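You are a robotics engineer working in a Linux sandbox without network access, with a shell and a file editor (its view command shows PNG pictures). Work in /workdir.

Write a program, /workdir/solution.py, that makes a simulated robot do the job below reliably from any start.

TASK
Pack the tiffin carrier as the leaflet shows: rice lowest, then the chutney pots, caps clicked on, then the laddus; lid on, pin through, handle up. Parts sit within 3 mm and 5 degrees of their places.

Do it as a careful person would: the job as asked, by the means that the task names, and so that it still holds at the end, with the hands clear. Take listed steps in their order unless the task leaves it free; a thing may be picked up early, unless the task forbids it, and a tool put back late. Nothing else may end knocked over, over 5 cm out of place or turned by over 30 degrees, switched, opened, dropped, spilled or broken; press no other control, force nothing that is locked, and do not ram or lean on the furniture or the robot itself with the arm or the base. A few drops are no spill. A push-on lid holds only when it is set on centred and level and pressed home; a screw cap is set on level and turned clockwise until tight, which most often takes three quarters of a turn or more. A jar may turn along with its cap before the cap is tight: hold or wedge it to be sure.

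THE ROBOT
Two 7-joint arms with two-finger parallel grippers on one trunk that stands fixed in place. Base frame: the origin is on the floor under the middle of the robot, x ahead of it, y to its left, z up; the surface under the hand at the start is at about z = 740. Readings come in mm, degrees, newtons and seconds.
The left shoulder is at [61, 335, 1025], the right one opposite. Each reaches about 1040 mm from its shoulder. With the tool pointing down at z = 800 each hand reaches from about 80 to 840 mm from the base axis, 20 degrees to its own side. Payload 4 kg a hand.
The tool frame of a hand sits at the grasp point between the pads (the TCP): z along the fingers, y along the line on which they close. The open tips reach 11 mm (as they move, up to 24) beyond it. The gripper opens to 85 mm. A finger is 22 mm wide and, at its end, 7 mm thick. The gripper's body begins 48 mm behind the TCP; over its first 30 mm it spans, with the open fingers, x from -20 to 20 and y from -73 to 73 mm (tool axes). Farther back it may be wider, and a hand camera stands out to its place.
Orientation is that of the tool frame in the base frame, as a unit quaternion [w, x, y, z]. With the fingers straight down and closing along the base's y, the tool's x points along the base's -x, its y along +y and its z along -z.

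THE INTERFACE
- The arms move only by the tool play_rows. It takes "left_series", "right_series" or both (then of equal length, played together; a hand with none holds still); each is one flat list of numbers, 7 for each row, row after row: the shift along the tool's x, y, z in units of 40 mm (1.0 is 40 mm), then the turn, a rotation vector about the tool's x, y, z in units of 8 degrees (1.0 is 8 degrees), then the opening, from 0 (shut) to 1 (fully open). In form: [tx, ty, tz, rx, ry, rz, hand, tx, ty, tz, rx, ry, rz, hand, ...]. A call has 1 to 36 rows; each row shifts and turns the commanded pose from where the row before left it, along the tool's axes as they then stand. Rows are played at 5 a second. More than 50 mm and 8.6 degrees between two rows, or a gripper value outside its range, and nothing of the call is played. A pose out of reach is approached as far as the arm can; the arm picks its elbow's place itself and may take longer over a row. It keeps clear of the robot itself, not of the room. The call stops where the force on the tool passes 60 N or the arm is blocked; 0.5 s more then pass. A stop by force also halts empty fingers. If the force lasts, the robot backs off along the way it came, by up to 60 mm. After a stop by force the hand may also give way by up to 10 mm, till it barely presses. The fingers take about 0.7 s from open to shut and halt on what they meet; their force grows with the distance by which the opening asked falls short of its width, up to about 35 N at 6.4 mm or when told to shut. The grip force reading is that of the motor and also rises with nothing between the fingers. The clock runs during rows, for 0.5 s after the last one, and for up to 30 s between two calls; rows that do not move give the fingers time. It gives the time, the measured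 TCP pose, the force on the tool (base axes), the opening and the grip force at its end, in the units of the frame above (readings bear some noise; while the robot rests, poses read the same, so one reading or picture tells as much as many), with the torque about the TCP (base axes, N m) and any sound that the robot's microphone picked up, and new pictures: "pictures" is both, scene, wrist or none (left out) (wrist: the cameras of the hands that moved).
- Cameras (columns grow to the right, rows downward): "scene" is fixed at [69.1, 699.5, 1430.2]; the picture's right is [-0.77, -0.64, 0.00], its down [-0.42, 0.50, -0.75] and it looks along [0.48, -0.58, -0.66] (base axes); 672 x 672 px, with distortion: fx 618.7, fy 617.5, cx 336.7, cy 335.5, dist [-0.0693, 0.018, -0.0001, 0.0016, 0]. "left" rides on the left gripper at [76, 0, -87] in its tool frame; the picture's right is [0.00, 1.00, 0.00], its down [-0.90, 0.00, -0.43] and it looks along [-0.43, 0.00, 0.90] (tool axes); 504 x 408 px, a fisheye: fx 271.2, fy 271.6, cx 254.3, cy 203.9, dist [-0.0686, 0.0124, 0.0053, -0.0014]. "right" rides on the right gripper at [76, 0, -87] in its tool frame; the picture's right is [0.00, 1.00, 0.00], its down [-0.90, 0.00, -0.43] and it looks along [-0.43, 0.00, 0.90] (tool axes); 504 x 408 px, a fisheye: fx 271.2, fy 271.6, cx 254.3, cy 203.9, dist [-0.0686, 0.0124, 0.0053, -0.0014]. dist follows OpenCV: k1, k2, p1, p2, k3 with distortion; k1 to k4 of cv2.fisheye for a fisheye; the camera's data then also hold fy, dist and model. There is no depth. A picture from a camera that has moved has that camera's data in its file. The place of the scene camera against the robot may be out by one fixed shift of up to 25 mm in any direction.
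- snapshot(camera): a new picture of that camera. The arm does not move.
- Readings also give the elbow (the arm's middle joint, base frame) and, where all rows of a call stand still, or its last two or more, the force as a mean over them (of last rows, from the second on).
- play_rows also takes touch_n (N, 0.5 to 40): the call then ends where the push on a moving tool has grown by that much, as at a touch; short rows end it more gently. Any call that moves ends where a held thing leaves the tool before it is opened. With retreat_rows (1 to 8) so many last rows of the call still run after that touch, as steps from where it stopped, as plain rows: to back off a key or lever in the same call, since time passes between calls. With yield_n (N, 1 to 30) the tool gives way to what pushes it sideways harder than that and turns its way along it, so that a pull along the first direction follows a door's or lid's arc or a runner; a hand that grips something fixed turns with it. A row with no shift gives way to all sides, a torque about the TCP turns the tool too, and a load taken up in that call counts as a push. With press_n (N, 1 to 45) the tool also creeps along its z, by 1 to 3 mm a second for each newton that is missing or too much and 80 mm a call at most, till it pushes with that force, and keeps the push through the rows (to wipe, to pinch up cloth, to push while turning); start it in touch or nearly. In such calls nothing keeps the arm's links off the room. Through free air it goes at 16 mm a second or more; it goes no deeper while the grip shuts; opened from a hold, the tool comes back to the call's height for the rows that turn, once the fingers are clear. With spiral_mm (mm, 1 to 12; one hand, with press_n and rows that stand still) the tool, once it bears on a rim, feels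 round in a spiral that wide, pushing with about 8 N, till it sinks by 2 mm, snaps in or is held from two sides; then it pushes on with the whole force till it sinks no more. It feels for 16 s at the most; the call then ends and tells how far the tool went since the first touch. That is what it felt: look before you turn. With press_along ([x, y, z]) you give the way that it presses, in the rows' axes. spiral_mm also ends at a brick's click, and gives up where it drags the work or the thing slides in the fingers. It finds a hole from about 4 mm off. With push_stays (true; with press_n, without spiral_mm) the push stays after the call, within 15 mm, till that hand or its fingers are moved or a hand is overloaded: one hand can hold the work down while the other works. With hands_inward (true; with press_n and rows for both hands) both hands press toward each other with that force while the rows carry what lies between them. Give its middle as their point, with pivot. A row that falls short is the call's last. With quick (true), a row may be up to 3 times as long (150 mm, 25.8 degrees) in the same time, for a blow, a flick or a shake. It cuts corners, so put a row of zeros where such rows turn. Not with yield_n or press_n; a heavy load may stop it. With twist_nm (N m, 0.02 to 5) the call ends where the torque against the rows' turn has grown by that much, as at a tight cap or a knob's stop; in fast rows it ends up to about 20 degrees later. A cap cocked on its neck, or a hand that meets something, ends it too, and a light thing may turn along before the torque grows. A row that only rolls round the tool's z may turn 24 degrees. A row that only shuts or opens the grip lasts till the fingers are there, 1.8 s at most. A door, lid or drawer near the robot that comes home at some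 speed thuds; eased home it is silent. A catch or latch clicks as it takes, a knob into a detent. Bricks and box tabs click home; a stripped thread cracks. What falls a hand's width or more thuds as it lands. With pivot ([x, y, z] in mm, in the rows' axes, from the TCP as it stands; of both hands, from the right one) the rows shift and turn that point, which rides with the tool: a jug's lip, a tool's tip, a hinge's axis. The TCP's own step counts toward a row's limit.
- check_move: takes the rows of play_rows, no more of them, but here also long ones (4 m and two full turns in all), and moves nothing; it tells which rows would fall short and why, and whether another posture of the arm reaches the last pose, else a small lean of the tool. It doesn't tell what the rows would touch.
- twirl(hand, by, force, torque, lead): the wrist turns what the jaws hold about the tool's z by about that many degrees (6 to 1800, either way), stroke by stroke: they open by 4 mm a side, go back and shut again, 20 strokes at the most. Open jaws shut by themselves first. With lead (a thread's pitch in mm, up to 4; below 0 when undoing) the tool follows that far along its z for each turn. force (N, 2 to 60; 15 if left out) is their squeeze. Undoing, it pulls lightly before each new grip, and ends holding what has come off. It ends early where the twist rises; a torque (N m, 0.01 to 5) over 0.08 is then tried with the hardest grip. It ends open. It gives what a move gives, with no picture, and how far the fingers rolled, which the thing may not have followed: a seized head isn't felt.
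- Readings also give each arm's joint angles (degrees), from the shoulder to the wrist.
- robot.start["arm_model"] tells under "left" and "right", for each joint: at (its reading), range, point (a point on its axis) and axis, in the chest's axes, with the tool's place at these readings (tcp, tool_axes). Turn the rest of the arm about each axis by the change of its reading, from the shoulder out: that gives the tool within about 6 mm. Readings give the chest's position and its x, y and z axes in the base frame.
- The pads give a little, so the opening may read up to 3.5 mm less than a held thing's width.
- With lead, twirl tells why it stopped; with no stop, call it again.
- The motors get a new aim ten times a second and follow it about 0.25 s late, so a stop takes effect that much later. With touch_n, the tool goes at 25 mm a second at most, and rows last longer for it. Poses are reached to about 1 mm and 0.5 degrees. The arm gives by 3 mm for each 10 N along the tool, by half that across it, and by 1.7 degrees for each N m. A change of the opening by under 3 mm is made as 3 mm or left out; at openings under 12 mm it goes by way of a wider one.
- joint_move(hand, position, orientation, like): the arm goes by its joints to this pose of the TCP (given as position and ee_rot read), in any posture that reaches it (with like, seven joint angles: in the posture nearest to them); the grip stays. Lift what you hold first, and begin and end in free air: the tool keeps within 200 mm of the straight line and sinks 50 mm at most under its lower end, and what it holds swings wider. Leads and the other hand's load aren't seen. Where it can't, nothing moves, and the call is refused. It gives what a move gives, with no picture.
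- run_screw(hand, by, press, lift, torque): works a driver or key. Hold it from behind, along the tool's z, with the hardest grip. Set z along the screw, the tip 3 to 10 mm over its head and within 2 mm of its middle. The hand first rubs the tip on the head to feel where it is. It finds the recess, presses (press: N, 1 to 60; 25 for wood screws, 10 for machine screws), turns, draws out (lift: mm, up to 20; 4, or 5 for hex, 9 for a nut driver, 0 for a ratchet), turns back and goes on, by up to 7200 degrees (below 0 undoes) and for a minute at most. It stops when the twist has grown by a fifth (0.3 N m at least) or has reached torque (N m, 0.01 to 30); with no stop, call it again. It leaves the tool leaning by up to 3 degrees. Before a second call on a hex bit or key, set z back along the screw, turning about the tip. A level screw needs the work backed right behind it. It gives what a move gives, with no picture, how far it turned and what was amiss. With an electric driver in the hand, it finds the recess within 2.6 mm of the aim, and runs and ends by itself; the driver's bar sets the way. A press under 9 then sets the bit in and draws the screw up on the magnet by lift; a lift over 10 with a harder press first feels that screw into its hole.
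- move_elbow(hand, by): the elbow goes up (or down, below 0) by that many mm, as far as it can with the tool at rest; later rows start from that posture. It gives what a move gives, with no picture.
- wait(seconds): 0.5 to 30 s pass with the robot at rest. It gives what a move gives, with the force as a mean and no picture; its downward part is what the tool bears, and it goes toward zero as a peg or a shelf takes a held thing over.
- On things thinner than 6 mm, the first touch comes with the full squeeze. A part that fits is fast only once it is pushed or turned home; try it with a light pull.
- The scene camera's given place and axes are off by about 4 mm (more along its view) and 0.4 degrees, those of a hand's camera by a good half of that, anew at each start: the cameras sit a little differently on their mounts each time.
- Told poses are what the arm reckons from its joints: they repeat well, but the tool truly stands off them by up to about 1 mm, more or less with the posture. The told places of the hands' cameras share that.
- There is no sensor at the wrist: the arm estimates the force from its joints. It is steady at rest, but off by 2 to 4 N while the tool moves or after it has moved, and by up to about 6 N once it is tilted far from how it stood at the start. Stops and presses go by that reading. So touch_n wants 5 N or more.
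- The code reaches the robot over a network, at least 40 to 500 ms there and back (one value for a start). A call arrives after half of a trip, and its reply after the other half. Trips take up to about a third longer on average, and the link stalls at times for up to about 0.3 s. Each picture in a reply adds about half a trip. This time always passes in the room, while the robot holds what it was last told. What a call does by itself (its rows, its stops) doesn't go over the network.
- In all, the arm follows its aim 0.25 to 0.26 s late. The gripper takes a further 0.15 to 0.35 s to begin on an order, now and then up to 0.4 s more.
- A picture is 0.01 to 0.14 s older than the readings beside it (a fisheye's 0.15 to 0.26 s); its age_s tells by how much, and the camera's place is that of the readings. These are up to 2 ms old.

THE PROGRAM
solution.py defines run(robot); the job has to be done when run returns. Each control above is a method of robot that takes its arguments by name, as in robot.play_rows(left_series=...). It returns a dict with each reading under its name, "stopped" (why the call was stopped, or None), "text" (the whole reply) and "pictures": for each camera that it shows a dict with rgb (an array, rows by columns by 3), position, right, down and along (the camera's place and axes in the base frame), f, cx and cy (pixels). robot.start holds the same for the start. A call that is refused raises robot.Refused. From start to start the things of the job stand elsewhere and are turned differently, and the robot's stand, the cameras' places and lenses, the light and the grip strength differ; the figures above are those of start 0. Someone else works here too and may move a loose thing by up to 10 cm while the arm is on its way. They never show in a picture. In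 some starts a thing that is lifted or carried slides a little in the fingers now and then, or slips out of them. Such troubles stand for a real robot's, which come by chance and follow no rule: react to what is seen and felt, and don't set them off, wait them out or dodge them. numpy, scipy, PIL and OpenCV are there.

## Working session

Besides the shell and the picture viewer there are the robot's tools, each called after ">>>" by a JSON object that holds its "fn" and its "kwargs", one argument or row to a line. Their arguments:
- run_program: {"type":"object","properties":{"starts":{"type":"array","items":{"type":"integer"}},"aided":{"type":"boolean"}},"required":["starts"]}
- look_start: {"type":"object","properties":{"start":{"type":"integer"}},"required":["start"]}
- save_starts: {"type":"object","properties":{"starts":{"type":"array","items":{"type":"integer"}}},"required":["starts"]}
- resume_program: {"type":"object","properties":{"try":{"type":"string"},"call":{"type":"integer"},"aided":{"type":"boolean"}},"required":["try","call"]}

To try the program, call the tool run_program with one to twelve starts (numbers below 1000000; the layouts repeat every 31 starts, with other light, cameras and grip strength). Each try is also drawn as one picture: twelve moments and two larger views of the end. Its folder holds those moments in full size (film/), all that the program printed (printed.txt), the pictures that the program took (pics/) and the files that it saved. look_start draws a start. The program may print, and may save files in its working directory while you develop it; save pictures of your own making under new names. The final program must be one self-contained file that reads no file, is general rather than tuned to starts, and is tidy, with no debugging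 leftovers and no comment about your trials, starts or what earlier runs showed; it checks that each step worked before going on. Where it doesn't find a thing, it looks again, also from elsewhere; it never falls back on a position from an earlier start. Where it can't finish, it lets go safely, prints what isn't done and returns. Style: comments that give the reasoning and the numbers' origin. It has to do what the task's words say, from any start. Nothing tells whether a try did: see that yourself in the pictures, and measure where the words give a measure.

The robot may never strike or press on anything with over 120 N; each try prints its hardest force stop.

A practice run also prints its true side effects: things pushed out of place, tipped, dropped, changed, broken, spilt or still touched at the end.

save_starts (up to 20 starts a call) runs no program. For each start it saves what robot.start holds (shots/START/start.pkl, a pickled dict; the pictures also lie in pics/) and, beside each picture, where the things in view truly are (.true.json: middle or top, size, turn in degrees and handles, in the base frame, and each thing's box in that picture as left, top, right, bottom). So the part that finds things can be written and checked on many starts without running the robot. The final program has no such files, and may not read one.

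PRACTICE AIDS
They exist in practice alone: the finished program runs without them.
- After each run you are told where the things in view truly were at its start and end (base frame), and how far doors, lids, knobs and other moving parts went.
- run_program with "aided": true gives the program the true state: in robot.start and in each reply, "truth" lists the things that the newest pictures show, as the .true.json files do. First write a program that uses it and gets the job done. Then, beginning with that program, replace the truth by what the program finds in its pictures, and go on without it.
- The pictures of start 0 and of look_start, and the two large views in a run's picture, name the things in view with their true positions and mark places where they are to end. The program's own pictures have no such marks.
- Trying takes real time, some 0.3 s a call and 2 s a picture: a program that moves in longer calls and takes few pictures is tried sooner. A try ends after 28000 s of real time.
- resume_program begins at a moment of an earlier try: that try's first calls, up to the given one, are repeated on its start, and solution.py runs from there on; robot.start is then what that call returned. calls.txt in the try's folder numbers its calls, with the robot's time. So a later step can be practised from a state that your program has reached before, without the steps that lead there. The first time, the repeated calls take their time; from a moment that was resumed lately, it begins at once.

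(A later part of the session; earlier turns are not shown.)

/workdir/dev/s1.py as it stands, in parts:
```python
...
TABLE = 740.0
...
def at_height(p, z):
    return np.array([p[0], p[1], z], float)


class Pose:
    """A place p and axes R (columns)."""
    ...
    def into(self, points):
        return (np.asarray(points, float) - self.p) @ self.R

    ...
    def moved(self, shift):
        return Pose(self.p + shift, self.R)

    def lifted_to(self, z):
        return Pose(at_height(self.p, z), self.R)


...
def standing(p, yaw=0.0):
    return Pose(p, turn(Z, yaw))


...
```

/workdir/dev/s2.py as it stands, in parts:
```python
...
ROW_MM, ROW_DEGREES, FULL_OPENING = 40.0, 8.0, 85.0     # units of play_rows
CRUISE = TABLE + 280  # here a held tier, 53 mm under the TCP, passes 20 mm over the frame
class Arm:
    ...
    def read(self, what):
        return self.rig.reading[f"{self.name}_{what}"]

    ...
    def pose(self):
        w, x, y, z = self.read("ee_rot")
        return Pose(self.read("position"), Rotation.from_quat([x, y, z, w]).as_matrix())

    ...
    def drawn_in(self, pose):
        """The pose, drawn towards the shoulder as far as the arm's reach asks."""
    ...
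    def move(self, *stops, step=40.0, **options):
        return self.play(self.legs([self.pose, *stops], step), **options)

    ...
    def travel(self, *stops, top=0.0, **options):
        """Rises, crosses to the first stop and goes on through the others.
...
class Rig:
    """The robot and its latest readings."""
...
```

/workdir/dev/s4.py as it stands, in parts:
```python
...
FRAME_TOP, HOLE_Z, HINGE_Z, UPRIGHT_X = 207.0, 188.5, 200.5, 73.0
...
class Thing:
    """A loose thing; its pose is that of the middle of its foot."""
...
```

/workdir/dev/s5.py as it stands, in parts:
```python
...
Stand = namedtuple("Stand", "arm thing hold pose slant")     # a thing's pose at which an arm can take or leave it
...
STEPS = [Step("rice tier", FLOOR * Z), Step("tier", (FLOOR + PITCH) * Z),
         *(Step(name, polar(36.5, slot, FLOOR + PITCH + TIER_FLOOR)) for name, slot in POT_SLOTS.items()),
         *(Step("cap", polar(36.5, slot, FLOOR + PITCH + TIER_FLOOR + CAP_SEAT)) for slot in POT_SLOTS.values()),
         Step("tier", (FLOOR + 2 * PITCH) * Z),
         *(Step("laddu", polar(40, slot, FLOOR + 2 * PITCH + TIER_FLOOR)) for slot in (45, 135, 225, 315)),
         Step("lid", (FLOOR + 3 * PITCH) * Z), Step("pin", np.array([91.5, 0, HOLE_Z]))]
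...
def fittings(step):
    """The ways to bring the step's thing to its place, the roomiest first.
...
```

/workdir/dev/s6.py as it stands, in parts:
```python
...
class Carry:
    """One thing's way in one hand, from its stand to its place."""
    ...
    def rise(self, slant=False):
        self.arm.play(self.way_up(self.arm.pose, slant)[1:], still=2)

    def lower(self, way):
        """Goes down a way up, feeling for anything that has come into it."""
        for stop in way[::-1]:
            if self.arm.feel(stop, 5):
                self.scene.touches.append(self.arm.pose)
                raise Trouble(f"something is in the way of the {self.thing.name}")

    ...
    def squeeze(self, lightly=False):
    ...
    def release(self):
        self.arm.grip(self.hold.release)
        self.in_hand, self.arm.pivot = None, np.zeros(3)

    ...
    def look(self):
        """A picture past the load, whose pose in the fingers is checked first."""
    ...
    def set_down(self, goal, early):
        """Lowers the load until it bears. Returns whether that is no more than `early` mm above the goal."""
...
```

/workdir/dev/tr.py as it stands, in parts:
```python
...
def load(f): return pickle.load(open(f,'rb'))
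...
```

```bash
cd /workdir/dev; sed -n 1,57p s5.py; sed -n 72,135p s5.py
```

```text
# ---------------------------------------------------------------- planning

Step = namedtuple("Step", "name place")                      # the place of the thing's foot, in frame axes
Hold = namedtuple("Hold", "tool opening width release")      # the tool's pose in the thing's axes; openings
Fitting = namedtuple("Fitting", "hold place entry")          # a way into the frame: from place + entry to place
Stand = namedtuple("Stand", "arm thing hold pose slant")     # a thing's pose at which an arm can take or leave it

POT_SLOTS = {"green pot": 90, "red pot": 210, "white pot": 330}  # as in the leaflet's view from above
STEPS = [Step("rice tier", FLOOR * Z), Step("tier", (FLOOR + PITCH) * Z),
         *(Step(name, polar(36.5, slot, FLOOR + PITCH + TIER_FLOOR)) for name, slot in POT_SLOTS.items()),
         *(Step("cap", polar(36.5, slot, FLOOR + PITCH + TIER_FLOOR + CAP_SEAT)) for slot in POT_SLOTS.values()),
         Step("tier", (FLOOR + 2 * PITCH) * Z),
         *(Step("laddu", polar(40, slot, FLOOR + 2 * PITCH + TIER_FLOOR)) for slot in (45, 135, 225, 315)),
         Step("lid", (FLOOR + 3 * PITCH) * Z), Step("pin", np.array([91.5, 0, HOLE_Z]))]
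PIN_STEP = len(STEPS) - 1

# The point that the pads close on, how far it lies behind their tips, the
# opening on the way in, the thing's width there, and the opening to let go.
GRIPS = {"tier": ((0, 67.3, 42), 13, 26, 3.5, 18), "lid": ((0, 0, 25), 8, 50, 27, 45),
         "pot": ((0, 0, 22), 7, 64, 46, 51), "cap": ((0, 0, 8), 3.6, 72, 52.5, 58),
         "laddu": ((0, 0, 20), 8, 60, 39, 46), "frame": ((UPRIGHT_X, -15, 188), 13, 24, 3, 20)}
PAD = 11.0  # half a pad's width
LOW = 6.0   # what could roll off the table if it fell is carried this high, where the way is clear


def make_hold(point, R, depth, opening, width, release, floor=1.2):
    """The hold is raised as far as it takes to keep the fingers above a floor."""
    tool = tips_at(point + depth * R[:, 2], R, width)
    lowest = tool.out(hand_balls(round(width))[:, :3])[:, 2].min()
    return Hold(tool.moved(max(floor - lowest, 0) * Z), opening, width, release)


def round_hold(name, lean, side=1):
    point, *sizes = GRIPS[name.split()[-1]]
    floor = 34 if name == "rice tier" else 1.2  # the rice comes up to 31 mm
    return make_hold(np.multiply(point, (1, side, 1)), pointing_down(0, lean), *sizes, floor)


def pin_hold(pin, along, yaw, lean, roll=0):
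    """A hold on the head or, further along, on the shaft; the roll is about the pin."""
    pose, depth = pin.pose.moved(-TABLE * Z), 4 if pin.is_flat else 7  # a propped pin's height is 2 mm in doubt
    sizes = (30, 16.6, 28) if along < 12 else (15, 4.6, 15)
    R = turn(Z, pose.yaw) @ turn(X, roll) @ pointing_down(yaw, lean)
    # A rolled hand only gets past the shaft's middle if its lower finger bears on the table.
    hold = make_hold(pose.out(along * X), R, depth, *sizes, floor=-1 if roll else 1.2)
    return hold._replace(tool=pose.inverse() @ hold.tool)


def stray_hold(thing, yaw, lean=0, aside=0, depth=8, slack=18):
    """A hold across a fallen thing's diameter or its ends, with the tips below its middle; or None."""
    pose, R = thing.pose.lifted_to(thing.middle), pointing_down(thing.yaw + yaw, lean)
    endwise = abs(R[:, 1] @ pose.R[:, 2]) * (thing.shape != "laddu")
    if not 0.25 < endwise < 0.97:  # within 14 degrees, the jaws turn it square to them
        width = 2 * thing.half if endwise > 0.5 else GRIPS[thing.shape][3]
        hold = make_hold(pose.p + aside * R[:, 0], R, depth, width + slack, width, width + slack)
def table_holds(thing):
    """Holds for moving a thing about on the table, the surest first."""
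    shape = thing.shape
    if isinstance(thing, Fallen):
        # It may lie anyhow in a tier, where there is little room, so a wide sample of holds is tried.
        sample = np.random.default_rng().uniform((0, -35, -10, 4, 7), (360, 25, 10, 9, 18), (1000, 5))
        holds = filter(None, (stray_hold(thing, *way) for way in chain(product((0, 180, 90, 270), (0, -15)), sample)))
        return chain(edge_holds(thing) if thing.is_steep else (), holds)
    if shape == "frame":
        # An upright's faces are pinched beside the handle's hinge.
        point, *sizes = GRIPS[shape]
        return [make_hold(np.add(np.multiply(point, (x, 1, 1)), 0.2 * lean * Y), turn(X, lean) @ pointing_down(yaw), *sizes)
                for lean in (0, 20) for x in (1, -1) for yaw in (90, 270)]
    if shape == "pin":
        # A pin that lies far off and across the arm can only be reached with a roll. The head is too thick for any,
        # and the shaft gets lower towards the tip; these limits leave the tips 2 mm past its middle.
        most = {0: 0, 36: 35, 75: 25, 120: 15}
        ways = [way for way in product(most, (0, 15, -15, 28, -28, 40, -40, -48), range(-35, 40, 5))
                if abs(way[2]) <= most[way[0]]]
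        ways.sort(key=lambda way: way[0] / 3 + abs(way[1]) / 2 + 2 * abs(way[2]))
        return [pin_hold(thing, along, yaw, lean, roll) for along, lean, roll in ways for yaw in (0, 180)]
    return [round_hold(thing.name, lean, side) for lean in (0, -15, -25, 15, -35, 25, -42)
            for side in ((1, -1) if shape == "tier" else (1,))]


def strokes(stand):
    """Pairs of tool poses between which the hand turns a fallen thing from one way of resting to the next.

    Near the table the hand can lean from -50 to 40 degrees. What lies upside
    down needs all of that; otherwise, after 60 degrees a thing falls the rest.
    """
    thing, p, across = stand.thing, stand.pose.p, stand.pose.R[:, 1]
    tilt, yaw = thing.tilt, heading(across) - 90
    while tilt:
        rest = min(rest for rest in thing.rests if rest >= tilt - 90)
        by = min(tilt - rest, 90 if thing.tilt == 180 else 60)
        before, after = (Fallen(thing.name, p, yaw, t).at(p, yaw) for t in (tilt, tilt - by))
        R = turn(across, by / 2) @ stand.pose.R @ stand.hold.tool.R
        # Leaning pads reach 16 mm below their middle, which is kept 17 mm from a face that is down.
        pads = before.out(max(17 - thing.half, 0) * (-Z if rest else Z))
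        start = tips_at(pads + PAD * R[:, 2], R, stand.hold.width)
        yield start, after @ before.inverse() @ start
        tilt = rest


def fittings(step):
    """The ways to bring the step's thing to its place, the roomiest first.

    They were found by testing the hand's shape against the frame, the tier
    and the neighbours; each leaves 3 mm or more. Fingers close along the
    tier's wall, and the wrist leans to the middle to miss the uprights.
    """
    shape, slot = step.name.split()[-1], heading(step.place)
    if shape == "pin":
        # The lean keeps the hand behind the head and off the upright.
        entry = (UPRIGHT_X + 14 + PIN_TIP - step.place[0]) * X
        return [Fitting(pin_hold(Pin("pin", Pin.lying(Z, 0)), -4, 0, 30), standing(step.place, 180), entry)]
    if shape == "tier":
        # Held on the side away from the handle, with the camera towards one upright or the other.
        ways = [(90 + side * (90 - yaw), lean, side) for side in (-1, 1)
                for yaw, lean in ((12, 0), (-8, -15), (-15, -25), (22, 15), (-28, -35), (25, 25))]
    elif shape == "lid":
        # Jaws that close along the line of the uprights centre it between them, where it has 2.5 mm a side.
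        ways = [(yaw, lean, 1) for lean in (0, -15, -25, -35) for yaw in (270, 90, 225, 315, 45, 135, 0, 180)]
```

```bash
cd /workdir/dev; grep -h -A7 -E "nudge (tier|rice tier)" ../runs/06[5-9]_*/dev.txt ../runs/051_*/dev.txt | grep -E "nudge|set_down|inspect (0|1|8) " | cut -c1-130 | head -120
```

```text
#167 nudge tier t=458
#174   set_down [0.4 0.  0.1] 
#178   inspect 1 seen[0.2 1. ] TRUE tier off[0.1 1. ] foot0.4 tilt0
#178   inspect 1 seen[0.2 1. ] TRUE tier off[0.1 1. ] foot0.4 tilt0
#417 nudge tier t=1089
#425   set_down [-0.3 -0.5  0. ] 
#429   inspect 8 seen[0.1 0.2] TRUE tier off[0.1 1. ] foot0.4 tilt0
#429   inspect 8 seen[0.1 0.2] TRUE tier off[0.1 1. ] foot0.4 tilt0
#429 nudge tier t=1119
#436   set_down [-0.2  0.5 -0.1] 
#440   inspect 8 seen[-0.6  1.5] TRUE tier off[-0.7  2.1] foot0.4 tilt0
#440   inspect 8 seen[-0.6  1.5] TRUE tier off[-0.7  2.1] foot0.4 tilt0
#99 nudge rice tier t=282
#107   set_down [0.5 0.  0. ] 
#111   inspect 0 seen[0.3 0.3] TRUE rice tier off[1.3 0.6] foot0.4 tilt0
#111   inspect 0 seen[0.3 0.3] TRUE rice tier off[1.3 0.6] foot0.4 tilt0
#413 nudge tier t=1040
#420   set_down [ 0.1 -0.2 -0.3] 
#424   inspect 8 seen[ 0.  -0.2] TRUE tier off[0. 0.] foot0.4 tilt0
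#424   inspect 8 seen[ 0.  -0.2] TRUE tier off[0. 0.] foot0.4 tilt0
#151 nudge rice tier t=397
#159   set_down [-0.1  0.1  0. ] 
#163   inspect 0 seen[0.  0.4] TRUE rice tier off[-1. -1.] foot0.4 tilt0
#163   inspect 0 seen[0.  0.4] TRUE rice tier off[-1. -1.] foot0.4 tilt0
#241 nudge tier t=626
#249   set_down [-0.4 -0.5  0.2] 
#253   inspect 1 seen[ 0.7 -0.6] TRUE tier off[ 1. -1.] foot0.4 tilt0
#253   inspect 1 seen[ 0.7 -0.6] TRUE tier off[ 1. -1.] foot0.4 tilt0
#253 nudge tier t=657
#260   set_down [-0.1 -0.6  0.1] 
#264   inspect 1 seen[ 1.1 -0.4] TRUE tier off[ 1. -1.] foot0.4 tilt0
#264   inspect 1 seen[ 1.1 -0.4] TRUE tier off[ 1. -1.] foot0.4 tilt0
#264 nudge tier t=687
#271   set_down [-0.2 -0.6  0. ] 
#275   inspect 1 seen[1.5 0.2] TRUE tier off[ 1. -0.] foot0.4 tilt0
#275   inspect 1 seen[1.5 0.2] TRUE tier off[ 1. -0.] foot0.4 tilt0
#275 nudge tier t=716
#282   set_down [ 0.6 -0.9  0. ] 
#286   inspect 1 seen[0.6 0.6] TRUE tier off[0. 0.] foot0.4 tilt0
#286   inspect 1 seen[0.6 0.6] TRUE tier off[0. 0.] foot0.4 tilt0
#499 nudge tier t=1284
#507   set_down [ 0.3  0.5 -0.2] 
#511   inspect 8 seen[1.1 1. ] TRUE tier off[1. 1.] foot0.4 tilt0
#511   inspect 8 seen[1.1 1. ] TRUE tier off[1. 1.] foot0.4 tilt0
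#511 nudge tier t=1313
#518   set_down [-0.2  0.2  0.1] 
#522   inspect 8 seen[-0.1  0.5] TRUE tier off[0. 0.] foot0.4 tilt0
#522   inspect 8 seen[-0.1  0.5] TRUE tier off[0. 0.] foot0.4 tilt0
#172 nudge rice tier t=447
#180   set_down [0.  0.2 0.2] 
#184   inspect 0 seen[ 1.  -0.4] TRUE rice tier off[ 2. -1.] foot0.4 tilt0
#184   inspect 0 seen[ 1.  -0.4] TRUE rice tier off[ 2. -1.] foot0.4 tilt0
#184 nudge rice tier t=479
#192   set_down [0.4 0.4 0.3] 
#196   inspect 0 seen[0.  0.8] TRUE rice tier off[0. 1.] foot0.4 tilt0
#196   inspect 0 seen[0.  0.8] TRUE rice tier off[0. 1.] foot0.4 tilt0
#518 nudge tier t=2310
#526   set_down [0.  0.1 0. ] 
#530   inspect 1 seen[ 1.2 -0.5] TRUE tier off[ 0.9 -1.1] foot0.4 tilt0
#530 nudge tier t=2341
#537   set_down [-0.1 -0.   0. ] 
#541   inspect 1 seen[-0.2 -0.4] TRUE tier off[0. 0.] foot0.4 tilt0
#127 nudge tier t=356
#134   set_down [-0.2  0.4  0.2] 
#138   inspect 1 seen[-2.  1.] TRUE tier off[-1.9  0.7] foot0.4 tilt0
#138   inspect 1 seen[-2.  1.] TRUE tier off[-1.9  0.7] foot0.4 tilt0
#138 nudge tier t=384
#145   set_down [-0.5 -0.2  0. ] 
#149   inspect 1 seen[ 0.4 -0.8] TRUE tier off[ 0.6 -1.3] foot0.4 tilt0
#149   inspect 1 seen[ 0.4 -0.8] TRUE tier off[ 0.6 -1.3] foot0.4 tilt0
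#149 nudge tier t=413
#156   set_down [-0.1 -0.5  0. ] 
#160   inspect 1 seen[0.3 0.1] TRUE tier off[ 0.9 -0.4] foot0.4 tilt0
#160   inspect 1 seen[0.3 0.1] TRUE tier off[ 0.9 -0.4] foot0.4 tilt0
#878 nudge tier t=2365
#886   set_down [ 0.2 -0.3  0. ] 
#890   inspect 1 seen[-0.6  0.4] TRUE tier off[-0.4 -0.9] foot0.4 tilt0
#140 nudge rice tier t=404
#148   set_down [ 0.  -0.5  0.1] 
#152   inspect 0 seen[1.4 0.4] TRUE rice tier off[ 0.9 -0.3] foot0.4 tilt0
#152   inspect 0 seen[1.6 0.3] TRUE rice tier off[ 0.9 -0.3] foot0.4 tilt0
#152 nudge rice tier t=438
#160   set_down [-0.  -0.4  0.1] 
#164   inspect 0 seen[-0.1 -0.2] TRUE rice tier off[-0.3 -0.9] foot0.4 tilt0
#164   inspect 0 seen[-0.1 -0.2] TRUE rice tier off[-0.3 -0.9] foot0.4 tilt0
#187 nudge tier t=533
#194   set_down [ 0.6 -0.1 -0.1] 
#198   inspect 1 seen[0.5 0.2] TRUE tier off[0. 0.] foot0.4 tilt0
#198   inspect 1 seen[0.5 0.2] TRUE tier off[0. 0.] foot0.4 tilt0
#956 nudge tier t=2758
#963   set_down [-0.1 -0.6 -0.1] 
#967   inspect 1 seen[1.9 0.5] TRUE tier off[1.3 0.6] foot0.4 tilt0
#979 nudge tier t=2826
#987   set_down [ 0.1  0.2 -0.2] 
#991   inspect 1 seen[-1.  -0.4] TRUE tier off[-1.3 -0.6] foot0.4 tilt0
#101 nudge rice tier t=289
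#109   set_down [ 0.6 -0.2  0. ] 
#113   inspect 0 seen[ 0.2 -0.1] TRUE rice tier off[0. 0.] foot0.4 tilt0
#113   inspect 0 seen[ 0.2 -0.1] TRUE rice tier off[0. 0.] foot0.4 tilt0
#119 nudge rice tier t=331
#127   set_down [0.7 0.6 0.2] 
#131   inspect 0 seen[ 0.3 -0.5] TRUE rice tier off[ 0.9 -1.1] foot0.4 tilt0
#131   inspect 0 seen[ 0.3 -0.5] TRUE rice tier off[ 0.9 -1.1] foot0.4 tilt0
#154 nudge tier t=426
#161   set_down [ 0.6 -0.2 -0.1] 
#165   inspect 1 seen[-0.9 -0.8] TRUE tier off[-1.1 -0.9] foot0.4 tilt0
#165   inspect 1 seen[-1.1 -0.9] TRUE tier off[-1.1 -0.9] foot0.4 tilt0
#165 nudge tier t=456
#172   set_down [0.1 0.3 0.1] 
#176   inspect 1 seen[ 0.1 -0.9] TRUE tier off[ 0.9 -1.1] foot0.4 tilt0
#176   inspect 1 seen[ 0.1 -0.9] TRUE tier off[ 0.9 -1.1] foot0.4 tilt0
#93 nudge rice tier t=278
#101   set_down [0.6 0.4 0.1] 
#105   inspect 0 seen[0.4 0.2] TRUE rice tier off[0. 0.] foot0.4 tilt0
#105   inspect 0 seen[0.4 0.2] TRUE rice tier off[0. 0.] foot0.4 tilt0
#894 nudge tier t=2487
#901   set_down [ 0.  -0.4 -0.3] 
#905   inspect 1 seen[ 2.2 -0.5] TRUE tier off[ 2.  -0.9] foot0.4 tilt0
#932 nudge tier t=2610
#939   set_down [-0.5 -0.2  0.1] 
```

```bash
cd /workdir/dev; cat e30.py; sed -n 1,60p dbg.py; grep -n "def fit_outline" -A40 s3.py; grep -n "def shifts" -A8 s3.py s1.py; sed -n 1,110p s2.py
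```

```text
# resumed with the first steps packed
def inject(robot,done,yaw):
    j=Job(robot)
    for arm in j.arms: arm.park()
    global find_things
    ft=find_things; stacked=sum(KINDS[s.name].radius>50 for s in STEPS[:done])
    def find_things(table,wanted,known,*s):
        r=ft(table,wanted,known,stacked,FOLDED); return r
    j.packed={n:None for n in range(done)}
    j.survey(); find_things=ft
    for n,st in enumerate(STEPS[:done]):
        arm,f=j.scene.usable(n)[0]
        th=(Pin if st.name=='pin' else Thing)(st.name,standing(Z))
        c=Carry(j.scene,Stand(arm,th,f.hold,th.pose,False)); c.number=n; c.aim=f.place.p; c.grasp=Pose(0*Z,f.place.R)@f.hold.tool
        j.packed[n]=c
    return j
_step=Job.step
def _st(self,n):
    if n>=9: self.finished=True; raise Trouble('enough')
    _step(self,n)
Job.step=_st
_wrap(Carry,'drag')
def run(robot):
    if 'arm_model' not in robot.start: robot.start['arm_model']=_MODEL
    j=inject(robot,6,0); j.setbacks=2
    j.run(); print(' '.join(_R.values()))
_MODEL= {'left': {'point': [[60.0, 330.0, -128.4], [61.1, 335.3, 0.0]]}, 'right': {'point': [[60.0, -330.0, -128.4], [56.5, -334.1, 0.0]]}}


# ======================= DEV ONLY
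import pickle,time,traceback
np.set_printoptions(precision=1,suppress=True,linewidth=200)
_N=[0]; _J=[None]; _T0=time.time()
def _w(*a):
    with open('dev.txt','a') as f: print(f"#{_N[0]}",*a,file=f)
_call=Rig.call
def _logged(self,control,**a):
    r=_call(self,control,**a); _N[0]+=1
    with open('log.txt','a') as f:
        h=[k[:-7] for k in a if k.endswith('series')]+[a.get('hand',a.get('camera'))]
        o='left' if h[0]=='right' else 'right'
        f.write(f"#{_N[0]} {control} { {k:(v if not k.endswith('series') else len(v)//7) for k,v in a.items()} }\n"+' | '.join(l for l in r['text'].split('\n') if not l.startswith((o,'chest')) and 'elbow:' not in l and 'joints allow' not in l)+'\n')
    if control!='snapshot':
        x=[l for l in r['text'].split('\n') if not l.startswith(('left_','right_','clock','chest')) and 'as was asked' not in l and 'joints allow' not in l and not(control=='move_elbow' and 'out of reach' in l)]
        if x: _w('TEXT',x)
    return r
Rig.call=_logged
_look=Arm.look
def _l(self):
    v=_look(self); v.tag=_N[0]; v.truth=self.rig.reading.get('truth')
    p=dict(self.rig.reading['pictures'][self.name]); j=_J[0]; c=j and j.carry
    ctx=dict(done=len(j.packed),frame=j.scene and (j.scene.frame.pose.p,j.scene.frame.pose.R,j.scene.frame.stacked),thing=c and c.thing.name,pose=c and (c.thing.pose.p,c.thing.pose.R),
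             in_hand=c and c.in_hand and (c.in_hand.p,c.in_hand.R),who=[f.name for f in traceback.extract_stack()[-5:-1]]) if j else {}
    pickle.dump(dict(pic=p,p=v.tool.p,R=v.tool.R,w=v.width,err=self.mount_error,mount=self.mount,hand=self.name,truth=v.truth,ctx=ctx),open(f'v{_N[0]:03d}.pkl','wb'))
    return v
Arm.look=_l
_NAME={'frame':'tiffin frame','tier':'tiffin tier','lid':'tiffin lid','cap':'blue pot cap','pin':'locking pin','red pot':'chutney pot','green pot':'chutney pot','white pot':'chutney pot'}
def _mid(th): return th.pose.p if isinstance(th,Fallen) else th.pose.out((91.5,0,0)) if th.name=='pin' else th.pose.out(Z*{'frame':103.5,'laddu':19,'cap':5.5}.get(th.shape,th.kind.height/2))
def _err(th,T):
    c=_mid(th); t=min((t for t in T or [] if t['name']==_NAME.get(th.name,th.name)),key=lambda t:np.linalg.norm(t['centre']-c),default=None)
    if t is None: return '-'
    s=f"e{c-t['centre']}"
    if th.name=='frame': s+=f"/{wrap(th.pose.yaw-t['yaw']):.1f}d"
    if th.name=='pin': s+=f"/{wrap(th.pose.yaw+180-t['yaw']):.1f}d"
    elif t.get('tilt'): s+=f" tilt{t['tilt']}"
    return s
_fit=Thing.fit
def _f(self,views,fr):
    p=self.pose; ok=_fit(self,views,fr)
    if not isinstance(self,Fallen) and len(views)==1 and not any(f.name=='check_around' for f in traceback.extract_stack()) or (len(views)==1 and not ok):
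        _w(f"  fit {self.name} h{views[0].tool.p[2]-TABLE:.0f} s{self.strength:.2f} d{self.pose.p-p.p}",_err(self,getattr(views[0],'truth',None)),'' if ok else 'FAIL')
    return ok
Thing.fit=_f
def _wrap(cls,name,after=None):
    g=getattr(cls,name)
    def h(self,*a,**k):
        rig=_J[0].rig
        if not after: _w(name,getattr(getattr(self,'thing',None),'name',''),f"t={rig.reading['clock']:.0f}")
        r=g(self,*a,**k)
        if after: _w('  '+name,after(self,a,r))
        return r
    setattr(cls,name,h)
for _n in('leave','pack','thread','nudge'): _wrap(Carry,_n)
for _n in('survey','swing_handle','free_pin','finish','put_down'): _wrap(Job,_n)
_tk=Carry.reach
def _t(self,action):
    R=(self.source.pose@self.hold.tool).R
242:def fit_outline(outline, colour, pose, views, freedoms):
243-    """The pose that puts the outline on the pictures' edges, and their mean strength there.
244-
245-    Each freedom is a move (see `evidence`) as large as may be needed. They
246-    are tried on ever finer grids; a small cost keeps what isn't seen as it was.
247-    """
248-    freedoms = np.array(freedoms, float)
249-    across = (41, 15, 9, 5, 5)[len(freedoms) - 1]
250-    grid = np.array(list(product(np.linspace(-1, 1, across), repeat=len(freedoms))))
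251-    lever = np.radians(np.linalg.norm(outline[:, :3], axis=1).mean() / 2)
252-    reach = np.linalg.norm(freedoms * (1, 1, 1, lever, lever, lever), axis=1).max()
253-    span, gone = 1.0, np.zeros(len(freedoms))
254-    while span * reach > 0.25:
255-        step = 2 * span / (across - 1)
256-        total, _ = evidence(outline, colour, pose, views, span * grid @ freedoms, 0.5 * step * reach)
257-        best = span * grid[np.argmax(total - ((gone + span * grid) ** 2).sum(1))]
258-        move = best @ freedoms
259-        pose, gone, span = Pose(pose.p + move[:3], turn(move[3:], 1) @ pose.R), gone + best, 1.3 * step
260-    total, count = evidence(outline, colour, pose, views)
261-    return pose, total[0] / max(count, len(outline) / 4)
262-
263-
264-def shifts(size, *axes):
265-    return [(*size * axis, 0, 0, 0) for axis in axes]
266-
267-
268-def turns(size, *axes):
269-    return [(0, 0, 0, *size * axis) for axis in axes]
s3.py:264:def shifts(size, *axes):
s3.py-265-    return [(*size * axis, 0, 0, 0) for axis in axes]
s3.py-266-
s3.py-267-
s3.py-268-def turns(size, *axes):
s3.py-269-    return [(0, 0, 0, *size * axis) for axis in axes]
# -------------------------------------------------------------------- arms

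UPPER_ARM, FOREARM, WRIST_TO_TCP = 420.8, 314.3, 309.2  # from the arm model's joint points
ROW_MM, ROW_DEGREES, FULL_OPENING = 40.0, 8.0, 85.0     # units of play_rows
CRUISE = TABLE + 280  # here a held tier, 53 mm under the TCP, passes 20 mm over the frame


class Arm:
    """One arm, moved along straight legs with its elbow up."""

    def __init__(self, rig, name):
        self.rig, self.name = rig, name
        self.side = 1 if name == "left" else -1
        chest = np.array(rig.reading["chest position"], float)
        first, second = rig.reading["arm_model"][name]["point"][:2]
        self.shoulder = chest + at_height(first, second[2])
        self.opening = FULL_OPENING  # as commanded
        self.cruise = CRUISE         # the height at which it crosses the table
        self.pivot = np.zeros(3)     # the point, in tool axes, that keeps to straight lines
        self.mount, self.mount_error = None, np.zeros(6)
        self.parking = self.station(40 * self.side, 400, 1130, -90 * self.side)

    def read(self, what):
        return self.rig.reading[f"{self.name}_{what}"]

    @property
    def pose(self):
        w, x, y, z = self.read("ee_rot")
        return Pose(self.read("position"), Rotation.from_quat([x, y, z, w]).as_matrix())

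    @property
    def width(self):
        return float(self.read("grip_width"))

    def station(self, bearing, far, z, roll=0.0, lean=0.0):
        """A pose as seen from the shoulder; at a roll of 0 the camera is on the far side."""
        return Pose(at_height(self.shoulder + polar(far, bearing), z), pointing_down(bearing + 180 + roll, lean))

    def posture(self, pose):
        """The elbow-up posture for a pose."""
        to_wrist = pose.p - WRIST_TO_TCP * pose.R[:, 2] - self.shoulder
        far = np.linalg.norm(to_wrist)
        d = min(max(far, 150), UPPER_ARM + FOREARM - 1)
        pitch = np.arccos(to_wrist[2] / far) - np.arccos((UPPER_ARM ** 2 + d * d - FOREARM ** 2) / (2 * UPPER_ARM * d))
        upper = unit(flat(to_wrist)) * np.sin(pitch) + Z * np.cos(pitch)
        fore = unit(to_wrist * d / far - UPPER_ARM * upper)
        return dict(far=far, bearing=heading(to_wrist), pitch=np.degrees(pitch), fore=fore,
                    elbow=angle_between(upper, fore), wrist=angle_between(fore, pose.R[:, 2]),
                    roll=-heading(fore @ pose.R))

    def reach(self, pose):
        """Margin, roughly in degrees, to a straight elbow and to the end of joint 6."""
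        q = self.posture(pose)
        return min((722 - q["far"]) / 2, 110 - q["wrist"])

    def ease(self, pose):
        """Margin to all limits of the arm; a pose can be used from 0 up."""
        q = self.posture(pose)
        return min(self.reach(pose), (q["far"] - 300) / 2, q["wrist"] - 18,
                   156 - abs(q["roll"]), 80 - abs(self.side * q["bearing"] - 20))

    def drawn_in(self, pose):
        """The pose, drawn towards the shoulder as far as the arm's reach asks."""
        inward = unit(flat(self.shoulder - pose.p))
        for _ in range(12):
            margin = self.reach(pose)
            if margin > -0.2:
                break
            pose = pose.moved(inward * (0.5 - 2.2 * margin))
        return pose

    def balls(self, pose, width):
        """Hand, wrist joint and forearm at a pose, for `clearance`."""
        wrist = pose.p - WRIST_TO_TCP * pose.R[:, 2]
        forearm = wrist - np.outer((0, 50, 100, 150), self.posture(pose)["fore"])
        return np.vstack([placed(pose, hand_balls(round(width))), np.column_stack([forearm, np.full(4, 55)])])

    def wound(self, pose):
        """The pose's yaw and tilt, the yaw counted so that joint 7 needn't cross its stop.

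        The stop lies where the camera points back along the forearm.
        """
        q, (yaw, tilt) = self.posture(pose), yaw_and_tilt(pose.R)
        near = q["bearing"] + 180 - q["roll"]
        return np.array([near + wrap(yaw - near), *tilt])

    def legs(self, stops, step):
        """Poses through the stops, one for a row, with a gentle start and end of each leg.

        The tilt turns along with the yaw, which keeps a load level. Short
        steps turn slowly too: the wrist lags, and would cut a fast swing by 4 mm.
        """
        poses = []
        for a, b in zip(stops, stops[1:]):
            first, change = self.wound(a), self.wound(b) - self.wound(a)
            if abs(wrap(change[0])) < 10:
                change[0] = wrap(change[0])
            start, way = a.out(self.pivot), b.out(self.pivot) - a.out(self.pivot)
            count = int(np.ceil(max(np.linalg.norm(way) / step, np.linalg.norm(change) / min(step / 2, 7.5), 1e-6)))
            for share in np.cumsum([0.5] + [1.0] * (count - 1) + [0.5]) / count:
                yaw, *tilt = first + share * change
                R = turn(Z, yaw) @ turn(tilt, 1) @ DOWN
                poses.append(Pose(start + share * way - R @ self.pivot, R))
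        return poses

    def ascent(self, pose, slant=False, top=0.0):
        """Poses from this one up to a height, upright or slanting with the tool, drawn in to stay in reach."""
        back = slant * flat(pose.R[:, 2]) / pose.R[2, 2]
        rise = max((top or self.cruise) - pose.p[2], 0)
        heights = [h for h in (5, 15, *range(35, 300, 25)) if h < rise - 4] + [rise]
```

```bash
cd /workdir/dev; sed -n 482,531p ../runs/071_start2218/calls.txt | awk '{printf "%s:%s ",$1,$4}'; echo; sed -n 110,225p s2.py; python3 - <<'EOF'
import json,numpy as np
for n in ('544_left','551_left'):
    j=json.load(open(f'/workdir/runs/071_start2218/pics/{n}.json')); print(j)
EOF
```

```text
482:snapshot 483:play_rows 484:snapshot 485:play_rows 486:move_elbow 487:play_rows 488:snapshot 489:play_rows 490:play_rows 491:snapshot 492:play_rows 493:play_rows 494:play_rows 495:play_rows 496:play_rows 497:play_rows 498:snapshot 499:play_rows 500:play_rows 501:play_rows 502:play_rows 503:play_rows 504:play_rows 505:play_rows 506:play_rows 507:play_rows 508:play_rows 509:snapshot 510:play_rows 511:play_rows 512:play_rows 513:play_rows 514:play_rows 515:play_rows 516:play_rows 517:play_rows 518:play_rows 519:play_rows 520:snapshot 521:play_rows 522:play_rows 523:play_rows 524:play_rows 525:play_rows 526:play_rows 527:play_rows 528:play_rows 529:play_rows 530:play_rows 531:snapshot 
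        heights = [h for h in (5, 15, *range(35, 300, 25)) if h < rise - 4] + [rise]
        return [pose] + [self.drawn_in(pose.moved(h * Z + max(h - 15, 0) * back)) for h in heights]

    def crossing(self, start, goal):
        return [self.drawn_in(p) for p in self.legs([start, goal], 36)[:-1]] + [goal]

    def play(self, poses, opening=None, still=0, **options):
        """Plays the poses, one a row. Returns whether that ended at a touch.

        Rows are counted from the measured pose, which takes out the arm's sag.
        """
        if opening is not None:
            self.opening = float(np.clip(opening, 0, FULL_OPENING))
        poses = list(poses)
        poses += [poses[-1] if poses else self.pose] * still
        while poses:
            here, series = self.pose, []
            while poses and len(series) < 36 * 7:
                step = here.inverse() @ poses[0]
                row = np.concatenate([step.p / ROW_MM, turn_vector(step.R) / ROW_DEGREES])
                length = max(np.linalg.norm(row[:3]) / 1.2, np.linalg.norm(row[3:]) / 1.05)
                if length > 1:  # more than a row may take
                    row /= np.ceil(length)
                    here = here @ Pose(row[:3] * ROW_MM, turn(row[3:], ROW_DEGREES))
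                else:
                    here = poses.pop(0)
                series += [*map(float, row), self.opening / FULL_OPENING]
            reply = self.rig.call("play_rows", **{f"{self.name}_series": series}, **options)
            if reply["stopped"] and "touch_n" in options and "as was asked" in reply["stopped"]:
                return True
            if reply["stopped"]:
                kind = Slip if "left the tool" in reply["stopped"] else Trouble
                raise kind(f"the {self.name} arm was {reply['stopped'].split(';')[0]}")
            if "out of reach" in reply["text"] and difference(self.pose, here) > 3:
                raise OutOfReach(f"the {self.name} arm can't reach its goal")
        return False

    def move(self, *stops, step=40.0, **options):
        return self.play(self.legs([self.pose, *stops], step), **options)

    def feel(self, goal, step):
        """Moves until something is met, and returns whether it was.

        The force reading wanders by up to 4 N, so a touch must come twice at one place.
        """
        last = None
        while self.move(goal, step=step, touch_n=6, still=2):
            if last is not None and np.linalg.norm(self.pose.p - last) < 2:
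                return True
            last = self.pose.p
        return False

    def travel(self, *stops, top=0.0, **options):
        """Rises, crosses to the first stop and goes on through the others.

        Two still rows end it, as a picture is up to 0.26 s older than its readings.
        """
        self.lift_elbow()
        up = self.ascent(self.pose, top=top)
        self.play(up[1:] + self.crossing(up[-1], stops[0]) + list(stops[1:]), still=2, **options)
        self.lift_elbow()

    def lift_elbow(self):
        """The arm spreads each roll over its joints, which swings the elbow aside; joint 3 shows how far."""
        _, pitch, swing = self.read("joint angles")[:3]
        if abs(swing) > 25 and pitch > 10:
            self.rig.call("move_elbow", hand=self.name, by=150)

    def grip(self, opening):
        """Sets the opening. A thing that is lost as the fingers close still lies between them, so they go on."""
        for _ in range(3):
            with suppress(Slip):
                self.play([], opening, still=3)
                break

    def park(self):
        """Rises from any posture and goes by the joints into the elbow-up one, beside the work."""
        up = self.ascent(self.pose, top=self.cruise + 40)
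        near = at_height(self.shoulder + 400 * unit(flat(up[-1].p - self.shoulder)), 1110)
        with suppress(OutOfReach):  # in another posture the arm reaches less far, but it still rises
            self.play(up[1:] + self.legs([up[-1], Pose(near, pointing_down(yaw_and_tilt(up[-1].R)[0]))], 40))
        q = self.posture(self.parking)
        like = [-self.side * q["bearing"], q["pitch"], 0, q["elbow"], 0, q["wrist"], self.side * q["roll"]]
        x, y, z, w = Rotation.from_matrix(self.parking.R).as_quat()
        self.rig.call("joint_move", hand=self.name, position=[float(v) for v in self.parking.p],
                      orientation=[float(v) for v in (w, x, y, z)], like=[float(v) for v in like])

    def viewpoint(self, point, R, z=0.0):
        """The pose that has the camera above the point, as far as the arm reaches."""
        return self.drawn_in(Pose(at_height(point - R @ self.mount, z or self.cruise), R))

    def look(self):
        picture = self.rig.call("snapshot", camera=self.name)["pictures"][self.name]
        if self.mount is None:
            self.mount = self.pose.into(picture["position"])
        return View(picture, self.pose, self.width, self.mount, self.mount_error)


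class Rig:
    """The robot and its latest readings."""

    def __init__(self, robot):
        self.robot, self.reading = robot, dict(robot.start)
        self.arms = (Arm(self, "right"), Arm(self, "left"))
        self.clicks = 0  # heard so far

    def call(self, control, **arguments):
        try:
            reply = getattr(self.robot, control)(**arguments)
        except self.robot.Refused as refusal:
            raise Trouble(f"{control} was refused: {refusal}") from None
        self.reading.update(reply)
        self.clicks += "snap" in reply["text"]
        return reply


{'position': [396.8, 96.9, 1034.1], 'right': [0.995, 0.1002, -0.0038], 'down': [0.0981, -0.9808, -0.1682], 'along': [-0.0206, 0.1669, -0.9857], 'f': 271.2, 'cx': 254.3, 'cy': 203.9, 'fy': 271.6, 'dist': [-0.0686, 0.0124, 0.0053, -0.0014], 'model': 'fisheye', 'age_s': 0.244}
{'position': [463.4, 96.8, 1128.4], 'right': [0.5552, -0.8317, 0.0021], 'down': [-0.8283, -0.5527, 0.0915], 'along': [-0.075, -0.0526, -0.9958], 'f': 271.2, 'cx': 254.3, 'cy': 203.9, 'fy': 271.6, 'dist': [-0.0686, 0.0124, 0.0053, -0.0014], 'model': 'fisheye', 'age_s': 0.232}
```

```bash
cd /workdir/dev; cat > e32.py <<'EOF'


_MODEL= {'left': {'point': [[60.0, 330.0, -128.4], [61.1, 335.3, 0.0]]}, 'right': {'point': [[60.0, -330.0, -128.4], [56.5, -334.1, 0.0]]}}
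import pickle,types
np.set_printoptions(precision=1,suppress=True,linewidth=200)
def run(robot):
    robot.start['arm_model']=_MODEL
    rig=Rig(robot); arm=rig.arms[1]; over=arm.pose; out=open('exp.txt','w')
    def w(*a): print(*a,file=out,flush=True)
    k=[0]
    def truth(tag):
        v=arm.look(); T=rig.reading['truth']; k[0]+=1
        pickle.dump(dict(pic=dict(rig.reading['pictures']['left']),p=v.tool.p,R=v.tool.R,w=v.width,mount=arm.mount,truth=T,tag=tag),open(f'x{k[0]:03d}.pkl','wb'))
        ts=sorted((t for t in T if t['name']=='tiffin tier'),key=lambda t:-t['centre'][2])
        w(k[0],tag,[(np.array(t['centre']),t.get('tilt')) for t in ts],'tcp',arm.pose.p,'w',arm.width,'F',np.array(arm.read('force')))
        return np.array(ts[0]['centre'],float)
    frame=types.SimpleNamespace(pose=standing((465,97,TABLE),-56))
    f=max(fittings(STEPS[8]),key=lambda f:(frame.pose@f.place@f.hold.tool).R[:,1]@(0.995,0.1,0))
    w('fitting',f.hold.tool.p,(frame.pose@f.place@f.hold.tool).R)
    scene=types.SimpleNamespace(top=lambda t:CRUISE,touches=[])
    th=Thing('tier',standing(Z)); c=Carry(scene,Stand(arm,th,f.hold,th.pose,False)); grasp=Pose(0*Z,f.place.R)@f.hold.tool
    here=truth('start')
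    for up,d in [(11,(1.5,0)),(11,(1.5,0)),(11,(1.5,0)),(11,(-1.5,0)),(11,(-1.5,0)),(0,(-1.5,0)),(0,(1.5,0)),(0,(1.5,0)),(0,(1.5,0)),(0,(-1.5,0)),(0,(-1.5,0))]:
        w('--- up',up,d)
        seen=at_height(frame.pose.into(here),f.place.p[2])
        start=(frame.pose@grasp.moved(seen)).lifted_to(TABLE+f.place.p[2]+f.hold.tool.p[2]+up)
        arm.travel(arm.drawn_in(start.lifted_to(CRUISE)),opening=f.hold.release)
        arm.move(start.moved(max(TABLE+FRAME_TOP+40-start.p[2],20)*Z))
        try:
            c.lower([start]); c.squeeze(); truth('squeezed')
            goal=start.moved((*d,0)).lifted_to(arm.pose.p[2])
            arm.move(arm.pose.moved(2*Z),goal.moved(2*Z),step=2,still=2); truth('moved')
            c.set_down(goal,3); truth('down')
        except Trouble as e: w(e)
        c.release(); c.rise(); arm.travel(over,opening=FULL_OPENING); here=truth('after')
EOF
bash mk2.sh s1.py s2.py s3.py s4.py s5.py s6.py e32.py
```

```text
(no output)
```

>>> {"fn": "resume_program", "kwargs": {
  "try": "071_start2218",
  "call": 498,
  "aided": true
}}

```text
start 2218: the program ran to its end; ended at 1487 s after 155 calls; force stops 0; side effects: none; picture: runs/072_start2218/film.png
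truly, at the start (base frame, mm): tiffin frame middle [482.0, 83.0, 843.0], turned -17.0 degrees; rice tier middle [459.0, 300.0, 767.0], turned -111.0 degrees; tiffin tier middle [717.0, 97.0, 767.0], turned -168.0 degrees; tiffin tier middle [656.0, 384.0, 767.0], turned 114.0 degrees; chutney pot middle [523.0, -50.0, 755.0], turned -90.0 degrees; chutney pot middle [485.0, -346.0, 755.0], turned 149.0 degrees; chutney pot middle [477.0, -161.0, 755.0], turned 49.0 degrees; laddu middle [658.0, 236.0, 759.0], turned 46.0 degrees; laddu middle [581.0, -110.0, 759.0], turned -167.0 degrees; laddu middle [583.0, -342.0, 759.0], turned 39.0 degrees; laddu middle [590.0, -224.0, 759.0], turned 80.0 degrees; tiffin lid middle [461.0, 526.0, 755.0], turned 19.0 degrees; locking pin middle [809.0, -94.0, 746.0], turned 128.0 degrees; blue pot cap middle [439.0, -73.0, 745.0], turned -16.0 degrees; blue pot cap middle [674.0, -364.0, 745.0], turned 173.0 degrees; blue pot cap middle [437.0, -257.0, 745.0], turned 92.0 degrees
truly, at the end (base frame, mm): tiffin frame middle [468.0, 90.0, 843.0], turned -60.0 degrees; rice tier middle [470.0, 89.0, 770.0], turned -124.0 degrees; tiffin tier middle [469.0, 88.0, 820.0], turned 4.0 degrees; tiffin tier middle [467.0, 87.0, 870.0], turned 106.0 degrees; laddu middle [658.0, 236.0, 759.0], turned 46.0 degrees; laddu middle [581.0, -110.0, 759.0], turned -167.0 degrees; laddu middle [583.0, -342.0, 759.0], turned 39.0 degrees; laddu middle [590.0, -224.0, 759.0], turned 80.0 degrees; tiffin lid middle [461.0, 526.0, 755.0], turned 19.0 degrees; locking pin middle [809.0, -94.0, 746.0], turned 128.0 degrees; tiffin handle middle [541.0, 131.0, 925.0], turned to -100.0 degrees (shut -100.0, open 0.0); pin rest middle [673.0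, -150.0, 752.0], turned -90.0 degrees
truly, parts that move: tiffin handle turns from -100 (shut) to 0 (open) degrees: -100 at the start, -100 to -100 on the way, -100 at the end
```

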